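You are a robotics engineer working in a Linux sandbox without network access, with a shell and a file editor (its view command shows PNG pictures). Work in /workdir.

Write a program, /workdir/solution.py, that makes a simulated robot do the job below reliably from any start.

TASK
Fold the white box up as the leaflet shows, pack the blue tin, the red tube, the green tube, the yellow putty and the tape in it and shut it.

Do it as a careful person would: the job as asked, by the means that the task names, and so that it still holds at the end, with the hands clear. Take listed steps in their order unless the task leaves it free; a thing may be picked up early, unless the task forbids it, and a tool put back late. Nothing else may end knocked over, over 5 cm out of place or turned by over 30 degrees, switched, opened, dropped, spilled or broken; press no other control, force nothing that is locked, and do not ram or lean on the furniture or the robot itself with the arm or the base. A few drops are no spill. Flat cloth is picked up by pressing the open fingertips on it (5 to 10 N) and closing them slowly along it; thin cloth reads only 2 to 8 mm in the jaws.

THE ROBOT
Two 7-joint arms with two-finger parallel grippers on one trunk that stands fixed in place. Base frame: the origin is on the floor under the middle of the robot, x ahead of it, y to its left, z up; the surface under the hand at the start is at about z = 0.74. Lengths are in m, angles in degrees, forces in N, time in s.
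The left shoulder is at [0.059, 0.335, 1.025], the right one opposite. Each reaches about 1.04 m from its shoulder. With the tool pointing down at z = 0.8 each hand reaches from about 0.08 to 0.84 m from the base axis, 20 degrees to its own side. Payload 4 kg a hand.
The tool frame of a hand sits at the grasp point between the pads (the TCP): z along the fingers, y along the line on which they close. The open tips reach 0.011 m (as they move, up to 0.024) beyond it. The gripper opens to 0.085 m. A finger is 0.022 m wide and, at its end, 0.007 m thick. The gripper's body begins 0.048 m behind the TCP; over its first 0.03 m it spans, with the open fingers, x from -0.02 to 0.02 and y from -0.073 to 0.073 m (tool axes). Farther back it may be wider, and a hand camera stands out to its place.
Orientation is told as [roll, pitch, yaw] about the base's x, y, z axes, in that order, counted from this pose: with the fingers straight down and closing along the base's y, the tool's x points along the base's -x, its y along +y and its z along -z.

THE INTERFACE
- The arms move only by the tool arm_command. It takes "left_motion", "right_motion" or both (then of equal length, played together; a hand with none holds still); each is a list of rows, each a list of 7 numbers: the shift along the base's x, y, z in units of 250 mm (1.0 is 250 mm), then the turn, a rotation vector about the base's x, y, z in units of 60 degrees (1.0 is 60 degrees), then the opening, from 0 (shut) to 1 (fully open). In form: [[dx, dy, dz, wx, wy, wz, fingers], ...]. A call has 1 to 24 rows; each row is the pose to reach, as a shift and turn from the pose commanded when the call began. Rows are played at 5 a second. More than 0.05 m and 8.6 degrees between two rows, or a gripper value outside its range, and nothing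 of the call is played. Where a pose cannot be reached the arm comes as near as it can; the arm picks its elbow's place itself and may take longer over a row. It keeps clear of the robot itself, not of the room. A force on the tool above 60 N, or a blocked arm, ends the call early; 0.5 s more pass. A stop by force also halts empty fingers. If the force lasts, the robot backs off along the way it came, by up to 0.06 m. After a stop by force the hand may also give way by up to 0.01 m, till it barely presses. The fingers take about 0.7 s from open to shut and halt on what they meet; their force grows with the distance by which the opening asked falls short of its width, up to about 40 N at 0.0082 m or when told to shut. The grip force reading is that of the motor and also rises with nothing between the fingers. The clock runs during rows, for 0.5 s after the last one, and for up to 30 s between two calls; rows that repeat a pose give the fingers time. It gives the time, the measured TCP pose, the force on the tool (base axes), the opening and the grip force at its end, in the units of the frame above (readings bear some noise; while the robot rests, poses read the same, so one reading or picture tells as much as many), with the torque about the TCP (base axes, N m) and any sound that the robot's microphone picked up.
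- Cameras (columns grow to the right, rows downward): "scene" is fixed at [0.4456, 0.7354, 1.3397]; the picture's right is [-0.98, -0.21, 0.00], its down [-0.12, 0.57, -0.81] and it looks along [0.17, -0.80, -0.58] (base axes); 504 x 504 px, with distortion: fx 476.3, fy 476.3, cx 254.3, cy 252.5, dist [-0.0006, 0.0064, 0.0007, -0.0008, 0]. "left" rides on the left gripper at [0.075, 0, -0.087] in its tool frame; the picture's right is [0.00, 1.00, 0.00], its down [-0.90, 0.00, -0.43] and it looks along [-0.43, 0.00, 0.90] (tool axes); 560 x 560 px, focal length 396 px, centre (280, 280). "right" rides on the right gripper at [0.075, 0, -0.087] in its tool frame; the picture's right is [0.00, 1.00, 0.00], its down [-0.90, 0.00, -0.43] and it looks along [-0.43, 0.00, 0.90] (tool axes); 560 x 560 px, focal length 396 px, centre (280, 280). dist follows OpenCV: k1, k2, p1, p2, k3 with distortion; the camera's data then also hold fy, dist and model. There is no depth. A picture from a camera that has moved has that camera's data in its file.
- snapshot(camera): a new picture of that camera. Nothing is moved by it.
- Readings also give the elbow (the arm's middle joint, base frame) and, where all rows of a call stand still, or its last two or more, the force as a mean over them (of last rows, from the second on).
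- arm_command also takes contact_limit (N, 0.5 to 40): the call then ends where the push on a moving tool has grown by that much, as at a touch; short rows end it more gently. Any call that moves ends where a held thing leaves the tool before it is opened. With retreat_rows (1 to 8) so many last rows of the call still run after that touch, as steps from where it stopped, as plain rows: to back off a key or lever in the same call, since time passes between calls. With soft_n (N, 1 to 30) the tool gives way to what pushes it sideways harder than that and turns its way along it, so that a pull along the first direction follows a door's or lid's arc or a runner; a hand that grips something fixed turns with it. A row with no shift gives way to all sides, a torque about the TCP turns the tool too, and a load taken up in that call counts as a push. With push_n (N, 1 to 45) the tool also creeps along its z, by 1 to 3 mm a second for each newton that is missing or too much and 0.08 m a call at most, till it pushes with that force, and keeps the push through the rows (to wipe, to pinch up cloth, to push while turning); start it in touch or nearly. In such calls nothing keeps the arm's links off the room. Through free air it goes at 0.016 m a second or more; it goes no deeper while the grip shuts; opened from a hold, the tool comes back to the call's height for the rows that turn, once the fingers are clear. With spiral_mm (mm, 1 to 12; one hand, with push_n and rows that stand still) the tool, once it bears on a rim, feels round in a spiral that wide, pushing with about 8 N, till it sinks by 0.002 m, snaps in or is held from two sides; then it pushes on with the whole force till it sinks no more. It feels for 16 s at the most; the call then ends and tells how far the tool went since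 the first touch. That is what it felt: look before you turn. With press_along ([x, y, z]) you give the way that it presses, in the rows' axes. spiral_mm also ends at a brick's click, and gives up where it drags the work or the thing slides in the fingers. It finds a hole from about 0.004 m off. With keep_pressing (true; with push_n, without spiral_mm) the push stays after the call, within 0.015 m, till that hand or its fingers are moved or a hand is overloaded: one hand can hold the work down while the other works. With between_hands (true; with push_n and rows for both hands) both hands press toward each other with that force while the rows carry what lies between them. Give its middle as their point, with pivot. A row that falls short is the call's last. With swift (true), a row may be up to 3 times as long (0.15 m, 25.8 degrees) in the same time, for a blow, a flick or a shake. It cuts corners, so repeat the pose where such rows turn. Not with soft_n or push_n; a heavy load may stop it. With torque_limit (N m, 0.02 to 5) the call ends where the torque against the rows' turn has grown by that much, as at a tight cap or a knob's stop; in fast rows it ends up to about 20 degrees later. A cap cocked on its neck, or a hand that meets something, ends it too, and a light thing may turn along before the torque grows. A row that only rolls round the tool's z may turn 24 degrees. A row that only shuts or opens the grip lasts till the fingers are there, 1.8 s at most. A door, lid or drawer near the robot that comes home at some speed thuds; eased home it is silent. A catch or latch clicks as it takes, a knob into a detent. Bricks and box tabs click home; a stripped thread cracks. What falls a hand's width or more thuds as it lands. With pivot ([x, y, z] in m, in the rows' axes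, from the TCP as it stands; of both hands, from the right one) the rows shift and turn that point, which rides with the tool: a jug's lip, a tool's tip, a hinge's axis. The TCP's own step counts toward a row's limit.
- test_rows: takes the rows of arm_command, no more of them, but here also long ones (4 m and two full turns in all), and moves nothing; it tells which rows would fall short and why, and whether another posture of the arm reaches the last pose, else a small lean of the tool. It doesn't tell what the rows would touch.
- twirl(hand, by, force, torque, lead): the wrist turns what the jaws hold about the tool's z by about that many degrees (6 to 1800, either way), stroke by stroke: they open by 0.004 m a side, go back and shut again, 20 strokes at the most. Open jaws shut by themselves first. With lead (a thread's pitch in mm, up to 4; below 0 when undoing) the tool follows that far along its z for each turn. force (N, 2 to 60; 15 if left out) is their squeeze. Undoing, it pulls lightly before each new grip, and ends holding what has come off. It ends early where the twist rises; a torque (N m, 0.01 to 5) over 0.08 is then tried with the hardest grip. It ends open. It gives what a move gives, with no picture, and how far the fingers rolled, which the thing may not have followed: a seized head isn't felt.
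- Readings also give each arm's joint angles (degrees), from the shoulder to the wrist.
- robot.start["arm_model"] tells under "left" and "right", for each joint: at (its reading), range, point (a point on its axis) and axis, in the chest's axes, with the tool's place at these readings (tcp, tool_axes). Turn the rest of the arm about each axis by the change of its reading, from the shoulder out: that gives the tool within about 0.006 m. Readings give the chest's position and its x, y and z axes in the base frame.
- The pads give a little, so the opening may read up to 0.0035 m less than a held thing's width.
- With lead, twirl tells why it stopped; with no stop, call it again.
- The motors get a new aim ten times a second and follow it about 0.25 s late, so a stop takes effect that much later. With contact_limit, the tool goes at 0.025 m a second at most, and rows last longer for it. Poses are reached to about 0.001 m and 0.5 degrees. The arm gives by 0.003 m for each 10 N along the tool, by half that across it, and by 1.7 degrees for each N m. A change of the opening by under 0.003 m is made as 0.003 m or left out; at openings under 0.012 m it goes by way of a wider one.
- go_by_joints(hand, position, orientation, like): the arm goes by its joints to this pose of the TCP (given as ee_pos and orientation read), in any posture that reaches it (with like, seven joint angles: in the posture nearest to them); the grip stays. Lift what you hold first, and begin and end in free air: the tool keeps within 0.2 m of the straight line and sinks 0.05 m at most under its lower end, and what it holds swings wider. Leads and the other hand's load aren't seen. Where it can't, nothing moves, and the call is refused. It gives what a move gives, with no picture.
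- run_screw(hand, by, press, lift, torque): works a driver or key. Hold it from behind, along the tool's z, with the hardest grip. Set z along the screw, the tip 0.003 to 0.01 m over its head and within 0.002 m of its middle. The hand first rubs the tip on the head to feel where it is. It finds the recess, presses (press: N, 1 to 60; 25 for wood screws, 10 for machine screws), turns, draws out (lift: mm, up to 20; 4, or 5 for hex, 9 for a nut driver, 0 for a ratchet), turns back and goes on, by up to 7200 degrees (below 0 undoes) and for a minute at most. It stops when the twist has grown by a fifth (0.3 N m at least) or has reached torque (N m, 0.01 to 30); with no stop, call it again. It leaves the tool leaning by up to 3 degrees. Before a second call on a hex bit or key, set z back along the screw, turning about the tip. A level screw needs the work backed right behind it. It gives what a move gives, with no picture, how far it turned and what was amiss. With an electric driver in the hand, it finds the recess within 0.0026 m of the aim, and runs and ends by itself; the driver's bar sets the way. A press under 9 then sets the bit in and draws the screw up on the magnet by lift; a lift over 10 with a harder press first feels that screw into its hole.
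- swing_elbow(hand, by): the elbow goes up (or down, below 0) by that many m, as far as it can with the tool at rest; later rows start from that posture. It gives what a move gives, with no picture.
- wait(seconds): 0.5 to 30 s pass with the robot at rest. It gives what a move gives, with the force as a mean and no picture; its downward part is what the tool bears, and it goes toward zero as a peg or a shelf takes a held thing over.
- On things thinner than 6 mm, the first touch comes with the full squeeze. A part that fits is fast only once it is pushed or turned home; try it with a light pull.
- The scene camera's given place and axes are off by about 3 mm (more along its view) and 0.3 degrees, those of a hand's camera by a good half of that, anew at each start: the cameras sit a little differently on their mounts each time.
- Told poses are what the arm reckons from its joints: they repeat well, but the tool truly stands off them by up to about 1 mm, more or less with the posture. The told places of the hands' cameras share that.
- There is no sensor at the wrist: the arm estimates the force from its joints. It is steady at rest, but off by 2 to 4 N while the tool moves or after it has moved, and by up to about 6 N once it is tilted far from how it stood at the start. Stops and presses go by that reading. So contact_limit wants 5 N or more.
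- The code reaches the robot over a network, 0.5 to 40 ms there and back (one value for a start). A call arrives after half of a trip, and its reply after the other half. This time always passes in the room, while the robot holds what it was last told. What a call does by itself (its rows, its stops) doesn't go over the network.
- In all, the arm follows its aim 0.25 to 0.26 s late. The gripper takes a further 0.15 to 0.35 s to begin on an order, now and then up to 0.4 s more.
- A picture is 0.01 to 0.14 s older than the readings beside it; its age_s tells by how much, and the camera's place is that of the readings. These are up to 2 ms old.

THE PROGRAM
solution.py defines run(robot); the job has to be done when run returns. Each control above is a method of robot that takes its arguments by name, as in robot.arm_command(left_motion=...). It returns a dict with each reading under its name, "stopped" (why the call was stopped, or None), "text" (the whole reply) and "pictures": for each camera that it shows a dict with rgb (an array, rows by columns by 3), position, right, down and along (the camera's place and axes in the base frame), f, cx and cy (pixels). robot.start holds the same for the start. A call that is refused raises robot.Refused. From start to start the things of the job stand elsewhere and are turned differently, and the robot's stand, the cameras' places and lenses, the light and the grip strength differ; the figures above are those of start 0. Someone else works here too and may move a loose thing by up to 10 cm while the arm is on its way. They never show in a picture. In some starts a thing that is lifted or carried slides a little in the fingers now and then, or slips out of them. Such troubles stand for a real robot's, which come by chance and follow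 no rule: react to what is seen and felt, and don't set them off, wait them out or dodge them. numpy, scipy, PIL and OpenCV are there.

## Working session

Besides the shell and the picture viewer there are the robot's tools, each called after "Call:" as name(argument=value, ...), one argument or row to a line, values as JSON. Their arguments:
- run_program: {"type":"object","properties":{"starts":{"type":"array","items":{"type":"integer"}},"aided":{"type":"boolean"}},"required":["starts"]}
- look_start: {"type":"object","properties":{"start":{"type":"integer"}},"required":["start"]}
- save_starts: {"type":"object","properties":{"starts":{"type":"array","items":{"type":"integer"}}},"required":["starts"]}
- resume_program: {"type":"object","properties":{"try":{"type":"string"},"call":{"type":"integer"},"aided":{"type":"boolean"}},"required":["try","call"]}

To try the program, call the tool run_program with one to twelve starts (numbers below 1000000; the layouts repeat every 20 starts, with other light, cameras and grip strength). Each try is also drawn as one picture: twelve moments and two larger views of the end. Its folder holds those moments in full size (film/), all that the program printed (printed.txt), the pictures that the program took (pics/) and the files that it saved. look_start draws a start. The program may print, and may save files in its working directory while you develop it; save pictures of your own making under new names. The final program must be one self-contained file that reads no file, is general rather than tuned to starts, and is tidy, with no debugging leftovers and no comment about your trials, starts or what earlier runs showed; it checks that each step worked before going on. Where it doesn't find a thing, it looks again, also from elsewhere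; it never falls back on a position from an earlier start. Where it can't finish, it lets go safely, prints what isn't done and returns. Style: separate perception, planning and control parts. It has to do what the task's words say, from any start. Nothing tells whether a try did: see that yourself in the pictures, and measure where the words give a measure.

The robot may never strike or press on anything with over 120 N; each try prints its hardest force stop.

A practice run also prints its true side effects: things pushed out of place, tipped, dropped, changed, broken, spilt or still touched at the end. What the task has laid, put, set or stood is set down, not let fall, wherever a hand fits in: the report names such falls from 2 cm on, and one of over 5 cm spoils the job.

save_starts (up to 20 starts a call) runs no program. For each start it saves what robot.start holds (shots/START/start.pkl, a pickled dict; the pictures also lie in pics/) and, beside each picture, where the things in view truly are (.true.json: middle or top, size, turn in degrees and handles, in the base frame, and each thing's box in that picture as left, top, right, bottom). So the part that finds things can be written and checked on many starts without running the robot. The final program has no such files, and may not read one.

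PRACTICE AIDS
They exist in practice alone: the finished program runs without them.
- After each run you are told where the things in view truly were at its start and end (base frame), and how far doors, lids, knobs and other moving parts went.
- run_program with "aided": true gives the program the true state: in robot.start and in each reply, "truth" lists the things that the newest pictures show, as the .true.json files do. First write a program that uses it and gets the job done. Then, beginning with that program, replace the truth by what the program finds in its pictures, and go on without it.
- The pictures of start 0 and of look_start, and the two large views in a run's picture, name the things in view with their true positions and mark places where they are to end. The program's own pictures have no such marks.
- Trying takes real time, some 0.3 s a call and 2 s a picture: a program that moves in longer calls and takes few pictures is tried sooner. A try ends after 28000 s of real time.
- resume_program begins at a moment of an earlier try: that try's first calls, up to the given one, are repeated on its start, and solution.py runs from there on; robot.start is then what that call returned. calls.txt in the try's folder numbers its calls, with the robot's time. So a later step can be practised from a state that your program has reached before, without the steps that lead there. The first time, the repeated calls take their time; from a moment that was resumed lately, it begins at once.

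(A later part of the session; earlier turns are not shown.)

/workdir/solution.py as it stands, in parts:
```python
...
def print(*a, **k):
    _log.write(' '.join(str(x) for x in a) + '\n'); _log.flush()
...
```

```bash
cd /workdir && cp tmp/final_072.py solution.py; for s in 344 351 353 358; do echo "## $s"; sed -n '/== tuck_front/,/== shift_tray/p' runs/075_start$s/log.txt | cut -c1-190 | grep -v "descent" | sed -n '2,22p'; grep WALL runs/075_start$s/log.txt | tr '\n' ' '; echo; done
```

```text
## 344
    L[-38.1 -72.5 20.7] F[-0 -1 3] w7.5 g11 R[ 2.9 30.5 74.8] F[ 1 -1 1] w0.0 g19 FRONT=90 TOP=57 INNER=122 box 446.8 24.0 180.8/0
    L[-38 -72.5 20.7] F[-0 0 3] w7.5 g11 R[32.6 46.2 75.2] F[ 1 -2 2] w0.0 g19 FRONT=90 TOP=58 INNER=122 box 447.0 24.1 180.8/0
    L[-38.1 -72.4 20.7] F[ 0 -1 2] w7.5 g11 R[ 54.4 -17.6 75.1] F[-1 -1 1] w0.0 g19 FRONT=90 TOP=58 INNER=122 box 447.0 24.5 180.9/0
    L[-38.3 -72.7 20.7] F[-0 -1 2] w7.5 g11 R[ 55.3 -68 74.8] F[-0 -0 1] w0.0 g19 FRONT=90 TOP=58 INNER=122 box 447.0 24.1 180.9/0
    L[-38.4 -69.7 22 ] F[-0 0 0] w13.5 g1 R[ 55.4 -68.1 74.8] F[-0 -0 1] w0.0 g18 FRONT=90 TOP=50 INNER=119 box 448.0 24.8 181.6/0
    L[-39 -71.8 21.9] F[-1 -4 1] w13.5 g3 R[ 54.7 -71.5 55 ] F[ 5 5 34] w0.0 g18 FRONT=89 TOP=76 INNER=97 box 448.0 24.0 182.0/2
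    L[-38 -73.6 21.6] F[-0 -3 3] w8.4 g17 R[ 55.3 -68.6 53.7] F[ 5 6 32] w0.0 g19 FRONT=90 TOP=76 INNER=104 box 448.0 24.0 181.0/1
    L[-38.1 -73.5 21.6] F[-1 -3 4] w8.4 g17 R[ 55.1 -68.8 53.6] F[ 4 6 32] w0.0 g19 FRONT=90 TOP=77 INNER=104 box 448.0 24.0 181.0/1
   !! heard: click, click
    L[-37.9 -74.6 22.3] F[-1 -2 -0] w12.9 g0 R[ 54.5 -71.9 52.6] F[ 3 1 28] w0.0 g19 FRONT=90 TOP=88 INNER=92 box 445.0 22.0 179.0/6
    L[-38.1 -73.6 22.2] F[-1 -0 0] w12.3 g0 R[ 54.8 -67.5 74.7] F[ 0 -1 2] w0.0 g18 FRONT=89 TOP=87 INNER=92 box 445.1 22.8 179.2/0
    L[-38.2 -73.1 22.4] F[-1 -0 0] w12.3 g0 R[ 53.8 -17.3 74.9] F[-1 0 2] w0.0 g18 FRONT=89 TOP=87 INNER=92 box 445.1 23.2 179.1/0
    L[-38 -73.3 22 ] F[-1 -0 1] w12.3 g0 R[ -5.6 159.3 75.1] F[ 1 -1 1] w0.0 g19 FRONT=89 TOP=87 INNER=92 box 445.1 23.2 179.1/0
    L[-38.1 -73.3 22.2] F[-1 -0 1] w70.8 g0 R[ -5.6 159.3 75.1] F[ 1 -1 1] w0.0 g19 FRONT=89 TOP=87 INNER=92 box 445.1 23.2 179.1/0
  look true 97 23 179.1/0 err [ 0.5 -0.2 -0.1] FRONT=89 TOP=87 INNER=92 NS=89 NFE=90 FS=89 FFE=90 t=713
  WALL 89.4 86.9 92.3
== shift_tray call 388
  WALL 50.5 20.8 67.0   WALL 89.4 86.9 92.3   WALL 89.4 85.2 93.9   WALL 89.4 85.1 94.1   WALL 89.4 84.9 94.2   WALL 89.4 84.9 94.2   WALL 89.4 83.9 95.3 
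## 351
    L[-39.1 -73 22.9] F[-1 -3 2] w8.5 g3 R[ 2.5 29.5 73.7] F[2 1 0] w0.0 g35 FRONT=90 TOP=57 INNER=122 box 446.0 7.7 180.1/0
    L[-39.1 -73 22.5] F[-1 -3 1] w8.1 g3 R[31.8 45.2 73.3] F[ 2 -0 -0] w0.0 g35 FRONT=90 TOP=57 INNER=122 box 446.0 7.7 180.1/0
    L[-39.3 -73.1 22.1] F[-2 -2 0] w8.1 g3 R[ 54.5 -19.6 73.4] F[ 1 1 -0] w0.0 g35 FRONT=90 TOP=57 INNER=122 box 446.0 7.7 180.1/0
    L[-39.3 -73.1 22 ] F[-1 -3 1] w8.1 g3 R[ 55.8 -69.3 73.5] F[2 2 2] w0.0 g35 FRONT=90 TOP=58 INNER=121 box 446.0 7.7 180.1/0
    L[-39.1 -70.7 21.8] F[ 1 -1 1] w13.3 g2 R[ 54.6 -69.5 73.8] F[2 1 0] w0.0 g35 FRONT=90 TOP=52 INNER=118 box 445.6 8.1 180.5/0
    L[-38.4 -73.2 21.2] F[-1 -4 -3] w13.7 g3 R[ 55.1 -71.8 55.3] F[ 6 6 36] w0.0 g35 FRONT=89 TOP=75 INNER=98 box 446.0 8.0 180.0/2
    L[-39.4 -74 20.8] F[-2 -5 2] w8.1 g34 R[ 54 -70.1 55 ] F[ 6 9 36] w0.0 g35 FRONT=90 TOP=73 INNER=107 box 445.0 8.0 180.0/1
    L[-39.5 -74 20.8] F[-3 -5 2] w8.1 g34 R[ 53.9 -70.2 55 ] F[ 5 8 36] w0.0 g35 FRONT=90 TOP=73 INNER=107 box 445.0 8.0 180.0/1
   !! heard: click, click
    L[-38.6 -75.9 21 ] F[-2 -5 0] w13.3 g1 R[ 54 -73.1 52.8] F[ 5 4 29] w0.0 g36 FRONT=90 TOP=91 INNER=89 box 443.0 6.0 178.0/5
    L[-38.8 -74.7 21.3] F[ 0 -2 -1] w12.7 g0 R[ 54.9 -69 73.2] F[ 1 1 -1] w0.0 g36 FRONT=89 TOP=90 INNER=89 box 442.9 6.7 178.1/0
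    L[-39.1 -74.5 21.3] F[ 0 -2 -2] w12.7 g0 R[ 53 -19.4 74.3] F[ 1 -0 0] w0.0 g36 FRONT=89 TOP=90 INNER=89 box 442.7 6.9 178.2/0
    L[-39.5 -74.4 21.3] F[ 0 -2 -1] w12.7 g0 R[ -7.8 159 73.9] F[ 2 -1 1] w0.0 g35 FRONT=89 TOP=90 INNER=89 box 442.7 6.9 178.2/0
    L[-39.4 -74.5 21.2] F[ 0 -2 -1] w69.9 g0 R[ -7.8 158.6 73.8] F[ 1 -0 1] w0.0 g35 FRONT=89 TOP=90 INNER=89 box 442.7 6.9 178.2/0
  look true 93 7 178.2/0 err [0.5 1.  0. ] FRONT=89 TOP=90 INNER=89 NS=89 NFE=90 FS=89 FFE=90 t=696
  WALL 89.4 89.9 89.2
== shift_tray call 367
  WALL 49.7 22.5 68.9   WALL 89.4 89.9 89.2   WALL 89.4 88.2 91.0   WALL 89.4 88.0 91.1   WALL 89.4 87.8 91.3   WALL 89.4 87.8 91.3   WALL 89.4 86.7 92.4 
## 353
    L[-39.6 -73.7 26.9] F[ 1 -3 10] w7.8 g19 R[ 2.4 29.1 74.5] F[-1 0 -1] w0.0 g34 FRONT=90 TOP=57 INNER=122 box 499.0 24.4 180.9/0
    L[-39.7 -73.7 26.9] F[ 1 -3 9] w7.8 g19 R[32 44.4 75.1] F[-0 0 -1] w0.0 g34 FRONT=90 TOP=58 INNER=122 box 499.0 24.3 180.9/0
    L[-39.7 -73.8 26.9] F[ 1 -3 9] w7.8 g18 R[ 54 -19.5 74.6] F[-0 0 -0] w0.0 g35 FRONT=90 TOP=58 INNER=122 box 499.0 24.2 180.9/0
    L[-39.8 -73.8 26.9] F[ 1 -3 10] w7.8 g19 R[ 55.1 -69.7 74.2] F[-1 1 -1] w0.0 g35 FRONT=90 TOP=58 INNER=122 box 499.0 24.1 180.9/0
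    L[-40 -71.2 23.6] F[-0 -2 1] w13.3 g1 R[ 54.1 -69.7 74.4] F[-1 1 -1] w0.0 g35 FRONT=90 TOP=51 INNER=118 box 499.0 24.6 181.5/0
    L[-40.6 -72 23 ] F[-2 -4 -1] w13.7 g2 R[ 53 -71.6 55.1] F[ 6 6 29] w0.0 g35 FRONT=89 TOP=76 INNER=96 box 499.0 25.0 182.0/2
    L[-39.1 -74.6 22.4] F[-1 -4 2] w8.1 g35 R[ 54.2 -70.5 55.2] F[ 7 7 29] w0.0 g34 FRONT=90 TOP=73 INNER=107 box 499.0 24.0 181.0/1
    L[-39.2 -74.6 22.4] F[-1 -4 2] w8.1 g36 R[ 54.1 -70.7 55.2] F[ 6 7 29] w0.0 g34 FRONT=90 TOP=73 INNER=107 box 499.0 24.0 181.0/1
   !! heard: click, click
    L[-39.1 -76.1 22.4] F[-2 -4 -2] w13.3 g1 R[ 54.1 -72.4 52.8] F[ 4 4 25] w0.0 g34 FRONT=90 TOP=86 INNER=93 box 497.0 23.0 179.0/6
    L[-39.6 -74.9 22.6] F[-1 -1 -2] w12.9 g0 R[ 54 -70.1 75.3] F[-0 1 -1] w0.0 g35 FRONT=89 TOP=86 INNER=93 box 496.5 22.5 179.4/0
    L[-39.7 -74.9 22.7] F[-1 -0 -2] w12.9 g0 R[ 53.2 -21.2 74.9] F[-0 1 -1] w0.0 g35 FRONT=89 TOP=86 INNER=93 box 496.4 22.6 179.4/0
    L[-39.8 -74.7 22.8] F[-1 -1 -2] w12.9 g0 R[ -6.2 157.4 75.1] F[ 0 -0 -1] w0.0 g35 FRONT=89 TOP=86 INNER=93 box 496.4 22.8 179.4/0
    L[-39.7 -74.6 22.5] F[-1 -1 -2] w69.9 g0 R[ -6.1 157.4 74.4] F[ 0 -0 -1] w0.0 g34 FRONT=89 TOP=86 INNER=93 box 496.4 22.8 179.4/0
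  look true 98 23 179.5/0 err [ 1.   1.5 -0.1] FRONT=89 TOP=86 INNER=93 NS=89 NFE=90 FS=89 FFE=90 t=684
  WALL 89.4 86.0 93.1
== shift_tray call 368
  WALL 47.9 20.8 67.1   WALL 89.4 86.0 93.1   WALL 89.4 84.4 94.7   WALL 89.4 84.2 94.9   WALL 89.4 84.0 95.1   WALL 89.4 84.0 95.1   WALL 89.4 84.0 95.1   WALL 89.4 84.0 95.1   WALL 89.4 84.0 95.1 
## 358
   !! stopped in row 5 (left hand): the held thing left the tool; the commanded pose is now the measured one
    L[-37.9 -73 26.3] F[ 2 -2 13] w7.8 g11 R[ 4.3 30.9 73.7] F[3 1 1] w0.0 g30 FRONT=90 TOP=58 INNER=121 box 497.4 21.4 180.4/0
    L[-37.8 -73 26.2] F[ 2 -2 13] w7.8 g11 R[34.3 45.6 73.3] F[-0 0 -1] w0.0 g30 FRONT=90 TOP=58 INNER=121 box 497.5 21.4 180.4/0
    L[-38.1 -72.9 26.1] F[ 1 -1 12] w7.8 g11 R[ 56.8 -18.1 74 ] F[-1 2 -0] w0.0 g30 FRONT=90 TOP=58 INNER=121 box 497.5 21.4 180.4/0
    L[-38.2 -73 26.1] F[ 2 -1 12] w7.8 g11 R[ 57.7 -69.2 73.4] F[1 3 2] w0.0 g30 FRONT=90 TOP=58 INNER=121 box 497.5 21.3 180.4/0
    L[-38.4 -71.1 22.3] F[ 1 -1 1] w12.9 g1 R[ 56.5 -67.9 73.5] F[2 2 1] w0.0 g30 FRONT=90 TOP=51 INNER=119 box 497.1 22.9 180.9/0
    L[-38.2 -73.3 22.2] F[ 0 -4 -0] w12.9 g2 R[ 55.2 -70.1 54.1] F[ 4 8 29] w0.0 g30 FRONT=89 TOP=74 INNER=99 box 496.0 22.0 180.0/3
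    L[-38.3 -73.4 21.7] F[ 2 -2 4] w8.1 g29 R[ 55.3 -68.1 54.1] F[ 5 10 30] w0.0 g30 FRONT=90 TOP=74 INNER=107 box 496.0 22.0 180.0/1
    L[-38.4 -73.5 21.7] F[ 1 -2 4] w8.1 g29 R[ 55.2 -68.3 54.1] F[ 5 10 30] w0.0 g30 FRONT=90 TOP=74 INNER=107 box 496.0 22.0 180.0/1
   !! heard: click, click
    L[-38.9 -73.5 21.5] F[-2 -3 -0] w13.3 g2 R[ 54.9 -70.8 52.5] F[ 2 5 26] w0.0 g30 FRONT=90 TOP=89 INNER=92 box 496.0 22.0 180.0/4
    L[-38.7 -72.6 21.7] F[-2 0 -0] w12.9 g0 R[ 56.9 -66.8 74.1] F[-1 0 2] w0.0 g30 FRONT=89 TOP=88 INNER=92 box 495.6 21.9 179.6/0
    L[-38.8 -72.6 21.9] F[-2 1 2] w12.9 g0 R[ 56 -17.5 73.9] F[2 1 0] w0.0 g30 FRONT=89 TOP=88 INNER=92 box 495.6 21.9 179.6/0
    L[-38.7 -72.6 21.9] F[-2 0 1] w12.9 g0 R[ -1.2 161.3 74.3] F[-2 0 2] w0.0 g30 FRONT=89 TOP=88 INNER=92 box 495.7 21.9 179.6/0
    L[-38.7 -72.7 22 ] F[-2 0 1] w69.9 g0 R[ -0.8 161.3 74.1] F[1 1 0] w0.0 g29 FRONT=89 TOP=88 INNER=92 box 495.7 21.9 179.6/0
  look true 98 22 179.6/0 err [ 0.8 -0.1 -0.4] FRONT=89 TOP=88 INNER=92 NS=89 NFE=90 FS=89 FFE=90 t=766
  WALL 89.4 87.7 91.5
== shift_tray call 431
  WALL 50.3 16.3 67.2   WALL 89.4 87.7 91.5   WALL 89.4 85.7 93.4   WALL 89.4 85.6 93.6   WALL 89.4 85.4 93.7   WALL 89.4 85.4 93.7   WALL 89.4 85.2 93.9 
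```

```bash
cd /workdir && cat > tmp/ev2.py <<'E'
"""Montage round every recovery of a run: the last picture before it and the ones after it."""
import glob, sys, cv2, numpy as np
rows=[]
for d in sorted(glob.glob('runs/%s*'%sys.argv[1])):
    L=[l.split() for l in open(d+'/calls.txt')]
    fs=[f for f in sorted(glob.glob(d+'/pics/*.png'),key=lambda f:int(f.split('/')[-1].split('_')[0])) if not f.split('/')[-1].startswith('000')]
    js=[i for i,l in enumerate(L) if l[3]=='go_by_joints'][4::2]
    for i in js:
        k=sum(l[3]=='snapshot' for l in L[:i]); last=max(j for j in range(i) if L[j][3]=='snapshot')
        print(d[-3:],'call',i+1,'calls since picture',i-last-1,' '.join('%s%.1f'%(L[j][3][0],float(L[j][1])-float(L[j-1][1])) for j in range(last+1,i))[-120:])
        ims=[]
        for j in (k-1,k,k+1,k+2,k+4,k+5):
            j=min(j,len(fs)-1)
            im=cv2.imread(fs[j]).astype(np.float32); im=cv2.resize(np.clip(im*(170/np.percentile(im,75)),0,255).astype(np.uint8),(240,240))
            cv2.putText(im,'%s %s'%(d[-3:],fs[j].split('/')[-1][:-4]),(5,20),0,.55,(0,0,255),2); ims.append(im)
        rows.append(np.hstack(ims))
if rows: cv2.imwrite('tmp/m2.png',np.vstack(rows))
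E
python3 tmp/ev2.py 072; diff <(cat src/[0-5]*.py) solution.py && echo same
```

```text
341 call 490 calls since picture 9 a1.6 a1.7 a1.6 a1.1 a1.7 a2.1 a1.5 a1.5 a1.2
341 call 554 calls since picture 9 a1.2 a1.7 a1.7 a1.2 a1.8 a1.5 a1.3 a1.3 a1.6
341 call 617 calls since picture 8 a1.4 a1.7 a1.7 a1.5 a1.5 a1.3 a1.3 a1.5
346 call 305 calls since picture 23 a3.1 s1.0 s0.8 a0.7 s0.8 a1.7 a1.6 a0.7 a0.7 s1.1 a4.7 a2.3 a2.0 a1.8 a1.5 a1.6 a1.4 a1.3 a2.6 a0.9 a1.5 a1.7 a1.7
same
```

View /workdir/tmp/m2.png

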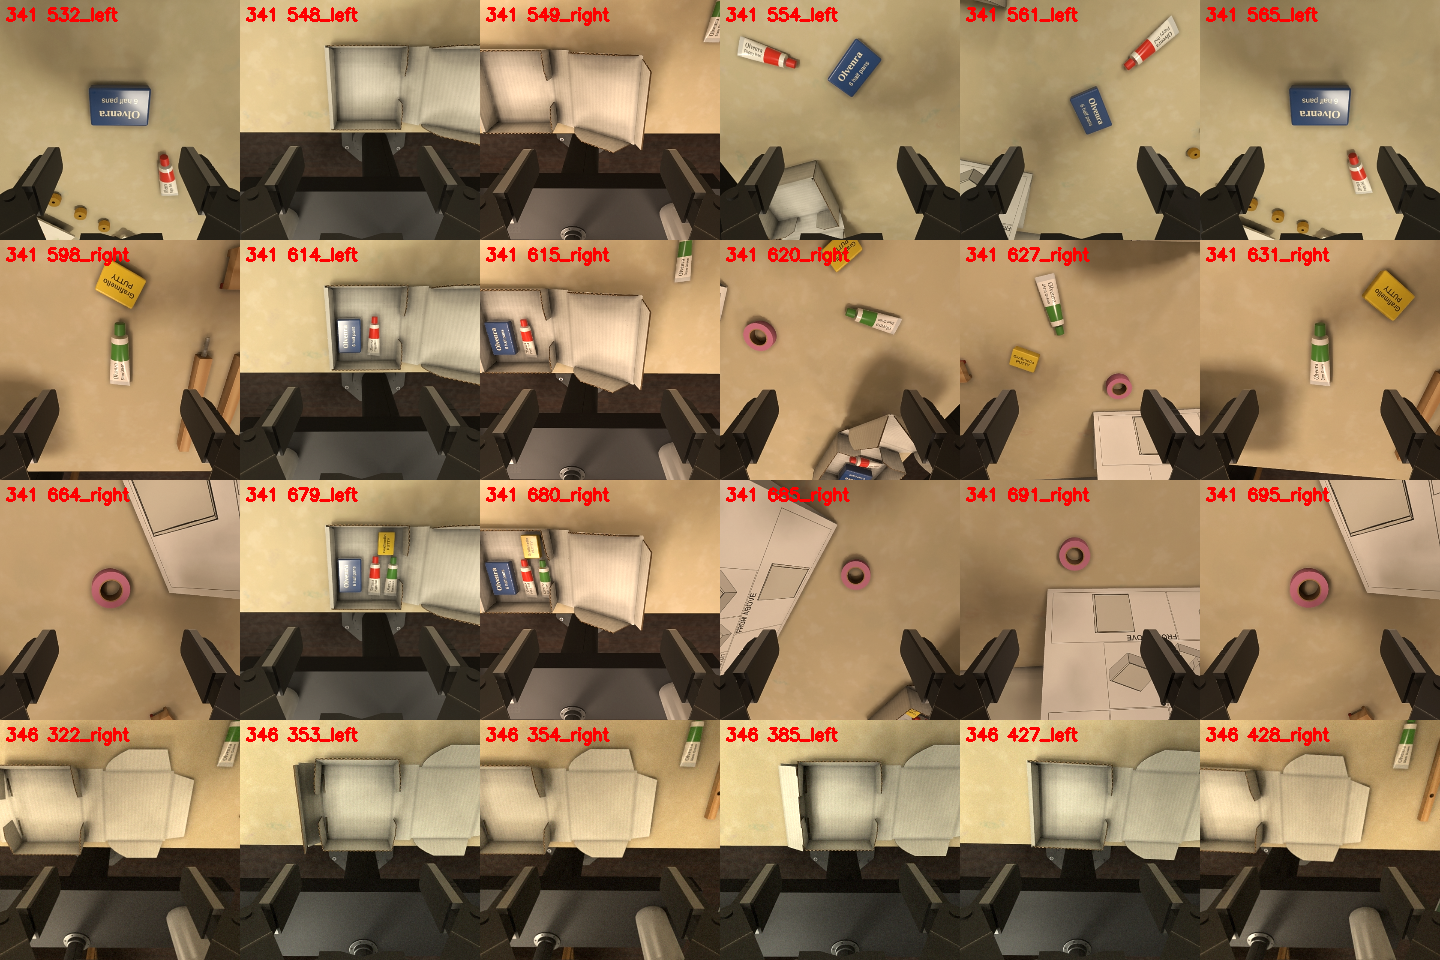

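Call:
run_program(
  starts=[401,404,406,407,409,411,412,413,415,418,420,426],
)

```text
start 401: the program ran to its end; ended at 1214 s after 675 calls; force stops 0; side effects: none; picture: runs/076_start401/film.png
truly, at the start (base frame, m): white box middle [0.513, 0.052, 0.741], turned -168.0 degrees; blue tin middle [0.683, 0.328, 0.749], turned 40.0 degrees; white box inside top [0.513, 0.05, 0.742], turned -168.0 degrees; red tube middle [0.547, 0.371, 0.748], turned -36.0 degrees; green tube middle [0.505, -0.272, 0.748], turned -3.0 degrees; yellow putty middle [0.683, -0.308, 0.748], turned 63.0 degrees; tape middle [0.753, -0.145, 0.749], turned 70.0 degrees; white box inner wall middle [0.481, 0.202, 0.741], turned to -0.0 degrees (shut 90.0, open 0.0); white box wall top middle [0.487, 0.176, 0.741], turned to -0.0 degrees (shut 90.0, open 0.0); white box right lid wing middle [0.46, -0.162, 0.741], turned to 0.0 degrees (shut 90.0, open 0.0); white box front wall middle [0.492, 0.15, 0.741], turned to -0.0 degrees (shut 90.0, open 0.0); white box right back ear middle [0.43, -0.067, 0.741], turned to 0.0 degrees (shut 90.0, open 0.0); white box left front ear middle [0.595, 0.173, 0.741], turned to -0.0 degrees (shut 90.0, open 0.0); white box lid middle [0.553, -0.14, 0.741], turned to 0.0 degrees (shut 90.0, open 0.0); white box right front ear middle [0.389, 0.13, 0.741], turned to -0.0 degrees (shut 90.0, open 0.0); white box lid flap middle [0.572, -0.229, 0.741], turned to 0.0 degrees (shut 90.0, open 0.0)
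truly, at the end (base frame, m): white box middle [0.459, 0.087, 0.741], turned -179.0 degrees; white box inside top [0.459, 0.085, 0.742], turned -179.0 degrees; white box wall top middle [0.457, 0.16, 0.79], turned to 86.3 degrees (shut 90.0, open 0.0); white box lid middle [0.459, 0.081, 0.79], turned to 92.6 degrees (shut 90.0, open 0.0); white box lid flap middle [0.458, 0.153, 0.77], turned to 87.1 degrees (shut 90.0, open 0.0); white box inner wall middle [0.458, 0.157, 0.766], turned to 92.8 degrees (shut 90.0, open 0.0); white box front wall middle [0.457, 0.163, 0.766], turned to 89.4 degrees (shut 90.0, open 0.0); white box back wall middle [0.46, 0.01, 0.766], turned to 87.4 degrees (shut 90.0, open 0.0); white box left back ear middle [0.514, 0.015, 0.765], turned to 89.4 degrees (shut 90.0, open 0.0); white box left front ear middle [0.51, 0.161, 0.765], turned to 89.6 degrees (shut 90.0, open 0.0); white box left lid wing middle [0.537, 0.085, 0.771], turned to 87.9 degrees (shut 90.0, open 0.0); white box right lid wing middle [0.381, 0.083, 0.771], turned to 88.5 degrees (shut 90.0, open 0.0); white box left side middle [0.54, 0.088, 0.766], turned to 90.0 degrees (shut 90.0, open 0.0); white box right side middle [0.377, 0.086, 0.766], turned to 89.2 degrees (shut 90.0, open 0.0)
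truly, parts that move: white box inner wall turns from 90 (shut) to 0 (open) degrees: -0 at the start, -0 to 123.6 on the way, 92.8 at the end; white box wall top turns from 90 (shut) to 0 (open) degrees: -0 at the start, -3.3 to 90.1 on the way, 86.3 at the end; white box right lid wing turns from 90 (shut) to 0 (open) degrees: 0 at the start, 0 to 148.9 on the way, 88.5 at the end; white box front wall turns from 90 (shut) to 0 (open) degrees: -0 at the start, -1.8 to 90.7 on the way, 89.4 at the end; white box right back ear turns from 90 (shut) to 0 (open) degrees: 0 at the start, -13.1 to 152.6 on the way, 89.5 at the end; white box left front ear turns from 90 (shut) to 0 (open) degrees: -0 at the start, -18.9 to 139.5 on the way, 89.6 at the end; white box lid turns from 90 (shut) to 0 (open) degrees: 0 at the start, -0.9 to 92.6 on the way, 92.6 at the end; white box right front ear turns from 90 (shut) to 0 (open) degrees: -0 at the start, -13.2 to 142.9 on the way, 89.6 at the end
The box is folded, packed and shut.

start 404: the program ran to its end; ended at 1148 s after 638 calls; force stops 0; side effects: none; picture: runs/076_start404/film.png
truly, at the start (base frame, m): white box middle [0.531, 0.071, 0.741], turned 169.0 degrees; blue tin middle [0.753, 0.139, 0.749], turned -157.0 degrees; white box inside top [0.531, 0.07, 0.742], turned 169.0 degrees; red tube middle [0.448, 0.313, 0.748], turned 6.0 degrees; green tube middle [0.562, -0.258, 0.748], turned -32.0 degrees; yellow putty middle [0.765, 0.005, 0.748], turned -6.0 degrees; tape middle [0.663, -0.24, 0.749], turned -50.0 degrees; white box right front ear middle [0.448, 0.192, 0.741], turned to -0.0 degrees (shut 90.0, open 0.0); white box inner wall middle [0.561, 0.222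, 0.741], turned to -0.0 degrees (shut 90.0, open 0.0); white box wall top middle [0.556, 0.196, 0.741], turned to -0.0 degrees (shut 90.0, open 0.0); white box front wall middle [0.551, 0.169, 0.741], turned to -0.0 degrees (shut 90.0, open 0.0); white box lid flap middle [0.475, -0.21, 0.741], turned to -0.0 degrees (shut 90.0, open 0.0); white box lid middle [0.493, -0.12, 0.741], turned to -0.0 degrees (shut 90.0, open 0.0); white box left lid wing middle [0.587, -0.142, 0.741], turned to 0.0 degrees (shut 90.0, open 0.0); white box right side middle [0.428, 0.092, 0.741], turned to -0.0 degrees (shut 90.0, open 0.0); white box right lid wing middle [0.398, -0.105, 0.741], turned to 0.0 degrees (shut 90.0, open 0.0)
truly, at the end (base frame, m): white box middle [0.46, 0.085, 0.741], turned -179.0 degrees; white box inside top [0.46, 0.084, 0.742], turned -179.0 degrees; white box wall top middle [0.459, 0.158, 0.79], turned to 85.5 degrees (shut 90.0, open 0.0); white box lid middle [0.46, 0.079, 0.789], turned to 92.7 degrees (shut 90.0, open 0.0); white box lid flap middle [0.459, 0.151, 0.769], turned to 87.0 degrees (shut 90.0, open 0.0); white box inner wall middle [0.459, 0.155, 0.766], turned to 93.6 degrees (shut 90.0, open 0.0); white box front wall middle [0.459, 0.161, 0.766], turned to 89.4 degrees (shut 90.0, open 0.0); white box back wall middle [0.461, 0.009, 0.766], turned to 87.4 degrees (shut 90.0, open 0.0); white box left back ear middle [0.516, 0.013, 0.766], turned to 89.4 degrees (shut 90.0, open 0.0); white box left front ear middle [0.511, 0.159, 0.766], turned to 89.6 degrees (shut 90.0, open 0.0); white box left lid wing middle [0.538, 0.083, 0.771], turned to 87.8 degrees (shut 90.0, open 0.0); white box left side middle [0.541, 0.086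, 0.766], turned to 89.2 degrees (shut 90.0, open 0.0); white box right lid wing middle [0.382, 0.081, 0.771], turned to 88.8 degrees (shut 90.0, open 0.0); white box right side middle [0.378, 0.084, 0.766], turned to 89.2 degrees (shut 90.0, open 0.0)
truly, parts that move: white box right front ear turns from 90 (shut) to 0 (open) degrees: -0 at the start, -16.9 to 142.9 on the way, 89.6 at the end; white box inner wall turns from 90 (shut) to 0 (open) degrees: -0 at the start, -0 to 123 on the way, 93.6 at the end; white box wall top turns from 90 (shut) to 0 (open) degrees: -0 at the start, -3.5 to 90.2 on the way, 85.5 at the end; white box front wall turns from 90 (shut) to 0 (open) degrees: -0 at the start, -2.1 to 90.7 on the way, 89.4 at the end; white box lid flap turns from 90 (shut) to 0 (open) degrees: -0 at the start, -0 to 107.8 on the way, 87 at the end; white box lid turns from 90 (shut) to 0 (open) degrees: -0 at the start, -0.9 to 92.7 on the way, 92.7 at the end; white box left lid wing turns from 90 (shut) to 0 (open) degrees: 0 at the start, 0 to 145.2 on the way, 87.8 at the end; white box right side turns from 90 (shut) to 0 (open) degrees: -0 at the start, -0 to 143.3 on the way, 89.2 at the end
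The box is folded, packed and shut.

start 406: the program ran to its end; ended at 1208 s after 652 calls; force stops 0; side effects: none; picture: runs/076_start406/film.png
truly, at the start (base frame, m): white box middle [0.415, 0.098, 0.741], turned -170.0 degrees; blue tin middle [0.665, 0.039, 0.749], turned -12.0 degrees; white box inside top [0.415, 0.097, 0.742], turned -170.0 degrees; red tube middle [0.377, 0.305, 0.748], turned -10.0 degrees; green tube middle [0.412, -0.294, 0.748], turned 7.0 degrees; yellow putty middle [0.747, -0.279, 0.748], turned -171.0 degrees; tape middle [0.633, -0.128, 0.749], turned -149.0 degrees; white box left front ear middle [0.501, 0.217, 0.741], turned to -0.0 degrees (shut 90.0, open 0.0); white box left side middle [0.519, 0.117, 0.741], turned to -0.0 degrees (shut 90.0, open 0.0); white box lid flap middle [0.465, -0.184, 0.741], turned to 0.0 degrees (shut 90.0, open 0.0); white box front wall middle [0.398, 0.197, 0.741], turned to -0.0 degrees (shut 90.0, open 0.0); white box wall top middle [0.393, 0.223, 0.741], turned to -0.0 degrees (shut 90.0, open 0.0); white box inner wall middle [0.388, 0.25, 0.741], turned to -0.0 degrees (shut 90.0, open 0.0); easel upright middle [0.477, -0.415, 0.748], turned -90.0 degrees; white box lid middle [0.449, -0.094, 0.741], turned to 0.0 degrees (shut 90.0, open 0.0); white box left back ear middle [0.536, 0.019, 0.741], turned to 0.0 degrees (shut 90.0, open 0.0)
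truly, at the end (base frame, m): white box middle [0.416, 0.332, 0.741], turned 180.0 degrees; blue tin middle [0.398, 0.354, 0.751], turned 1.0 degrees; white box inside top [0.416, 0.331, 0.742], turned 180.0 degrees; red tube middle [0.395, 0.302, 0.75], turned -2.0 degrees; green tube middle [0.397, 0.273, 0.75], turned -8.0 degrees; yellow putty middle [0.466, 0.277, 0.751], turned 179.0 degrees; tape middle [0.463, 0.346, 0.751], turned -178.0 degrees; white box lid flap middle [0.415, 0.167, 0.92], turned to 53.4 degrees (shut 90.0, open 0.0); white box left lid wing middle [0.498, 0.204, 0.85], turned to 74.4 degrees (shut 90.0, open 0.0); white box lid middle [0.415, 0.19, 0.839], turned to 19.4 degrees (shut 90.0, open 0.0); white box right lid wing middle [0.338, 0.205, 0.85], turned to 89.2 degrees (shut 90.0, open 0.0); white box wall top middle [0.416, 0.405, 0.79], turned to 84.6 degrees (shut 90.0, open 0.0); white box inner wall middle [0.416, 0.402, 0.766], turned to 94.5 degrees (shut 90.0, open 0.0); white box front wall middle [0.416, 0.408, 0.766], turned to 89.4 degrees (shut 90.0, open 0.0); white box left front ear middle [0.469, 0.405, 0.766], turned to 89.6 degrees (shut 90.0, open 0.0); white box right side middle [0.334, 0.332, 0.766], turned to 89.0 degrees (shut 90.0, open 0.0)
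truly, parts that move: white box left front ear turns from 90 (shut) to 0 (open) degrees: -0 at the start, -13.4 to 140.9 on the way, 89.6 at the end; white box left side turns from 90 (shut) to 0 (open) degrees: -0 at the start, -0 to 142.3 on the way, 88.9 at the end; white box lid flap turns from 90 (shut) to 0 (open) degrees: 0 at the start, 0 to 108.4 on the way, 53.4 at the end; white box front wall turns from 90 (shut) to 0 (open) degrees: -0 at the start, -1.8 to 90.8 on the way, 89.4 at the end; white box wall top turns from 90 (shut) to 0 (open) degrees: -0 at the start, -3.2 to 90.5 on the way, 84.6 at the end; white box inner wall turns from 90 (shut) to 0 (open) degrees: -0 at the start, -0 to 122.9 on the way, 94.5 at the end; white box lid turns from 90 (shut) to 0 (open) degrees: 0 at the start, -1.1 to 40.1 on the way, 19.4 at the end; white box left back ear turns from 90 (shut) to 0 (open) degrees: 0 at the start, -13.4 to 151.8 on the way, 90.4 at the end
Stopped: not folded far enough: back wall, lid.  Not done: shut the lid

start 407: the program ran to its end; ended at 1281 s after 717 calls; force stops 0; side effects: none; picture: runs/076_start407/film.png
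truly, at the start (base frame, m): white box middle [0.566, 0.066, 0.741], turned 174.0 degrees; blue tin middle [0.626, 0.359, 0.749], turned -180.0 degrees; white box inside top [0.566, 0.065, 0.742], turned 174.0 degrees; red tube middle [0.496, 0.27, 0.748], turned 5.0 degrees; green tube middle [0.512, -0.267, 0.748], turned -4.0 degrees; yellow putty middle [0.511, -0.348, 0.748], turned 46.0 degrees; tape middle [0.772, -0.142, 0.749], turned 73.0 degrees; white box inner wall middle [0.583, 0.219, 0.741], turned to -0.0 degrees (shut 90.0, open 0.0); white box wall top middle [0.58, 0.192, 0.741], turned to -0.0 degrees (shut 90.0, open 0.0); white box front wall middle [0.577, 0.166, 0.741], turned to -0.0 degrees (shut 90.0, open 0.0); frame thumb nut middle [0.598, 0.43, 0.746], turned -90.0 degrees; white box right front ear middle [0.473, 0.179, 0.741], turned to -0.0 degrees (shut 90.0, open 0.0); frame thumb nut middle [0.652, 0.43, 0.746], turned -90.0 degrees; white box left front ear middle [0.682, 0.155, 0.741], turned to -0.0 degrees (shut 90.0, open 0.0); cream window mount middle [0.503, 0.493, 0.755], turned -90.0 degrees; frame thumb nut middle [0.706, 0.43, 0.746], turned -90.0 degrees
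truly, at the end (base frame, m): white box middle [0.512, 0.089, 0.741], turned -178.0 degrees; white box inside top [0.512, 0.087, 0.742], turned -178.0 degrees; white box wall top middle [0.509, 0.162, 0.79], turned to 83.5 degrees (shut 90.0, open 0.0); white box lid middle [0.512, 0.083, 0.791], turned to 91.6 degrees (shut 90.0, open 0.0); white box lid flap middle [0.509, 0.155, 0.772], turned to 88.0 degrees (shut 90.0, open 0.0); white box inner wall middle [0.509, 0.158, 0.767], turned to 95.6 degrees (shut 90.0, open 0.0); white box front wall middle [0.509, 0.165, 0.766], turned to 89.4 degrees (shut 90.0, open 0.0); white box back wall middle [0.515, 0.012, 0.766], turned to 87.6 degrees (shut 90.0, open 0.0); white box left back ear middle [0.569, 0.018, 0.766], turned to 89.4 degrees (shut 90.0, open 0.0); white box left front ear middle [0.561, 0.164, 0.766], turned to 89.6 degrees (shut 90.0, open 0.0); white box left lid wing middle [0.59, 0.089, 0.772], turned to 87.7 degrees (shut 90.0, open 0.0); white box right lid wing middle [0.434, 0.083, 0.772], turned to 88.4 degrees (shut 90.0, open 0.0); white box left side middle [0.593, 0.092, 0.766], turned to 89.2 degrees (shut 90.0, open 0.0); white box right side middle [0.43, 0.086, 0.766], turned to 89.1 degrees (shut 90.0, open 0.0); frame thumb nut middle [0.598, 0.43, 0.746], turned -90.0 degrees; frame thumb nut middle [0.652, 0.43, 0.746], turned -90.0 degrees
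truly, parts that move: white box inner wall turns from 90 (shut) to 0 (open) degrees: -0 at the start, -0 to 123.3 on the way, 95.6 at the end; white box wall top turns from 90 (shut) to 0 (open) degrees: -0 at the start, -3.1 to 87.9 on the way, 83.5 at the end; white box front wall turns from 90 (shut) to 0 (open) degrees: -0 at the start, -1.8 to 91 on the way, 89.4 at the end; white box right front ear turns from 90 (shut) to 0 (open) degrees: -0 at the start, -12.7 to 142.6 on the way, 89.6 at the end; white box left front ear turns from 90 (shut) to 0 (open) degrees: -0 at the start, -18.9 to 140.5 on the way, 89.6 at the end; white box right lid wing turns from 90 (shut) to 0 (open) degrees: 0 at the start, 0 to 148.9 on the way, 88.4 at the end; white box lid turns from 90 (shut) to 0 (open) degrees: 0 at the start, -0.9 to 91.6 on the way, 91.6 at the end; white box right back ear turns from 90 (shut) to 0 (open) degrees: 0 at the start, -12.7 to 153.4 on the way, 89.4 at the end
The box is folded, packed and shut.

start 409: the program ran to its end; ended at 1123 s after 608 calls; force stops 0; side effects: none; picture: runs/076_start409/film.png
truly, at the start (base frame, m): white box middle [0.435, 0.039, 0.741], turned -179.0 degrees; blue tin middle [0.528, 0.34, 0.749], turned 142.0 degrees; white box inside top [0.435, 0.037, 0.742], turned -179.0 degrees; red tube middle [0.368, 0.287, 0.748], turned 13.0 degrees; green tube middle [0.438, -0.324, 0.748], turned 13.0 degrees; yellow putty middle [0.602, -0.139, 0.748], turned 39.0 degrees; tape middle [0.603, -0.275, 0.749], turned 103.0 degrees; white box lid flap middle [0.441, -0.248, 0.741], turned to 0.0 degrees (shut 90.0, open 0.0); white box lid middle [0.439, -0.157, 0.741], turned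 to 0.0 degrees (shut 90.0, open 0.0); white box left lid wing middle [0.535, -0.158, 0.741], turned to 0.0 degrees (shut 90.0, open 0.0); white box right lid wing middle [0.343, -0.162, 0.741], turned to 0.0 degrees (shut 90.0, open 0.0); white box front wall middle [0.433, 0.139, 0.741], turned to -0.0 degrees (shut 90.0, open 0.0); white box wall top middle [0.433, 0.166, 0.741], turned to -0.0 degrees (shut 90.0, open 0.0); white box inner wall middle [0.432, 0.192, 0.741], turned to -0.0 degrees (shut 90.0, open 0.0); white box back wall middle [0.437, -0.061, 0.741], turned to -0.0 degrees (shut 90.0, open 0.0); white box left back ear middle [0.542, -0.059, 0.741], turned to 0.0 degrees (shut 90.0, open 0.0)
truly, at the end (base frame, m): white box middle [0.384, 0.087, 0.741], turned -178.0 degrees; white box inside top [0.384, 0.086, 0.742], turned -178.0 degrees; white box wall top middle [0.381, 0.16, 0.79], turned to 86.9 degrees (shut 90.0, open 0.0); white box lid middle [0.384, 0.081, 0.79], turned to 92.6 degrees (shut 90.0, open 0.0); white box lid flap middle [0.381, 0.153, 0.769], turned to 87.1 degrees (shut 90.0, open 0.0); white box front wall middle [0.381, 0.163, 0.766], turned to 89.4 degrees (shut 90.0, open 0.0); white box inner wall middle [0.381, 0.157, 0.766], turned to 92.2 degrees (shut 90.0, open 0.0); white box back wall middle [0.387, 0.011, 0.766], turned to 87.4 degrees (shut 90.0, open 0.0); white box left back ear middle [0.441, 0.017, 0.765], turned to 89.4 degrees (shut 90.0, open 0.0); white box left front ear middle [0.433, 0.162, 0.765], turned to 89.6 degrees (shut 90.0, open 0.0); white box left lid wing middle [0.462, 0.087, 0.771], turned to 87.9 degrees (shut 90.0, open 0.0); white box left side middle [0.465, 0.09, 0.766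], turned to 89.9 degrees (shut 90.0, open 0.0); white box right lid wing middle [0.306, 0.081, 0.771], turned to 88.8 degrees (shut 90.0, open 0.0); white box right side middle [0.302, 0.084, 0.766], turned to 89.2 degrees (shut 90.0, open 0.0); box leaflet middle [0.769, 0.047, 0.873], turned -93.0 degrees
truly, parts that move: white box lid flap turns from 90 (shut) to 0 (open) degrees: 0 at the start, 0 to 110.6 on the way, 87.1 at the end; white box lid turns from 90 (shut) to 0 (open) degrees: 0 at the start, -0.9 to 92.6 on the way, 92.6 at the end; white box left lid wing turns from 90 (shut) to 0 (open) degrees: 0 at the start, 0 to 143.6 on the way, 87.9 at the end; white box right lid wing turns from 90 (shut) to 0 (open) degrees: 0 at the start, 0 to 149.2 on the way, 88.8 at the end; white box front wall turns from 90 (shut) to 0 (open) degrees: -0 at the start, -1.8 to 90.7 on the way, 89.4 at the end; white box wall top turns from 90 (shut) to 0 (open) degrees: -0 at the start, -3.2 to 90.6 on the way, 86.9 at the end; white box inner wall turns from 90 (shut) to 0 (open) degrees: -0 at the start, -0 to 123.6 on the way, 92.2 at the end; white box back wall turns from 90 (shut) to 0 (open) degrees: -0 at the start, -2 to 90.5 on the way, 87.4 at the end
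The box is folded, packed and shut.

start 411: the program ran to its end; ended at 1087 s after 583 calls; force stops 0; side effects: none; picture: runs/076_start411/film.png
truly, at the start (base frame, m): white box middle [0.557, -0.008, 0.741], turned 179.0 degrees; blue tin middle [0.444, 0.359, 0.749], turned 71.0 degrees; white box inside top [0.557, -0.01, 0.742], turned 179.0 degrees; red tube middle [0.549, 0.207, 0.748], turned -22.0 degrees; green tube middle [0.531, -0.38, 0.748], turned -6.0 degrees; yellow putty middle [0.736, -0.324, 0.748], turned 80.0 degrees; tape middle [0.725, -0.13, 0.749], turned -3.0 degrees; white box inner wall middle [0.561, 0.146, 0.741], turned to -0.0 degrees (shut 90.0, open 0.0); white box lid flap middle [0.55, -0.295, 0.741], turned to 0.0 degrees (shut 90.0, open 0.0); white box wall top middle [0.56, 0.119, 0.741], turned to -0.0 degrees (shut 90.0, open 0.0); white box right front ear middle [0.454, 0.096, 0.741], turned to -0.0 degrees (shut 90.0, open 0.0); white box right lid wing middle [0.456, -0.205, 0.741], turned to 0.0 degrees (shut 90.0, open 0.0); white box lid middle [0.552, -0.204, 0.741], turned to 0.0 degrees (shut 90.0, open 0.0); white box front wall middle [0.559, 0.092, 0.741], turned to -0.0 degrees (shut 90.0, open 0.0); white box left lid wing middle [0.648, -0.209, 0.741], turned to 0.0 degrees (shut 90.0, open 0.0); white box left front ear middle [0.665, 0.091, 0.741], turned to -0.0 degrees (shut 90.0, open 0.0)
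truly, at the end (base frame, m): white box middle [0.46, 0.089, 0.741], turned -179.0 degrees; white box inside top [0.46, 0.088, 0.742], turned -179.0 degrees; white box wall top middle [0.458, 0.162, 0.79], turned to 85.1 degrees (shut 90.0, open 0.0); white box lid middle [0.46, 0.083, 0.789], turned to 92.8 degrees (shut 90.0, open 0.0); white box lid flap middle [0.458, 0.155, 0.769], turned to 87.0 degrees (shut 90.0, open 0.0); white box inner wall middle [0.458, 0.159, 0.766], turned to 94.0 degrees (shut 90.0, open 0.0); white box front wall middle [0.458, 0.165, 0.766], turned to 89.4 degrees (shut 90.0, open 0.0); white box back wall middle [0.461, 0.013, 0.766], turned to 87.5 degrees (shut 90.0, open 0.0); white box left back ear middle [0.516, 0.018, 0.766], turned to 89.4 degrees (shut 90.0, open 0.0); white box left front ear middle [0.51, 0.163, 0.766], turned to 89.6 degrees (shut 90.0, open 0.0); white box left lid wing middle [0.538, 0.088, 0.771], turned to 87.8 degrees (shut 90.0, open 0.0); white box right lid wing middle [0.382, 0.085, 0.771], turned to 88.1 degrees (shut 90.0, open 0.0); white box left side middle [0.541, 0.091, 0.766], turned to 89.5 degrees (shut 90.0, open 0.0); white box right side middle [0.378, 0.088, 0.766], turned to 89.2 degrees (shut 90.0, open 0.0); frame thumb nut middle [0.548, 0.43, 0.746], turned -90.0 degrees; cream window mount middle [0.453, 0.493, 0.755], turned -90.0 degrees
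truly, parts that move: white box inner wall turns from 90 (shut) to 0 (open) degrees: -0 at the start, -0 to 123.4 on the way, 94 at the end; white box lid flap turns from 90 (shut) to 0 (open) degrees: 0 at the start, 0 to 108.8 on the way, 87 at the end; white box wall top turns from 90 (shut) to 0 (open) degrees: -0 at the start, -3.5 to 88.1 on the way, 85.1 at the end; white box right front ear turns from 90 (shut) to 0 (open) degrees: -0 at the start, -13.4 to 142.3 on the way, 89.6 at the end; white box right lid wing turns from 90 (shut) to 0 (open) degrees: 0 at the start, 0 to 147.6 on the way, 88.1 at the end; white box lid turns from 90 (shut) to 0 (open) degrees: 0 at the start, -0.7 to 92.8 on the way, 92.8 at the end; white box front wall turns from 90 (shut) to 0 (open) degrees: -0 at the start, -2 to 90.9 on the way, 89.4 at the end; white box left lid wing turns from 90 (shut) to 0 (open) degrees: 0 at the start, 0 to 145 on the way, 87.8 at the end
The box is folded, packed and shut.

start 412: the program ran to its end; ended at 1200 s after 651 calls; force stops 0; side effects: none; picture: runs/076_start412/film.png
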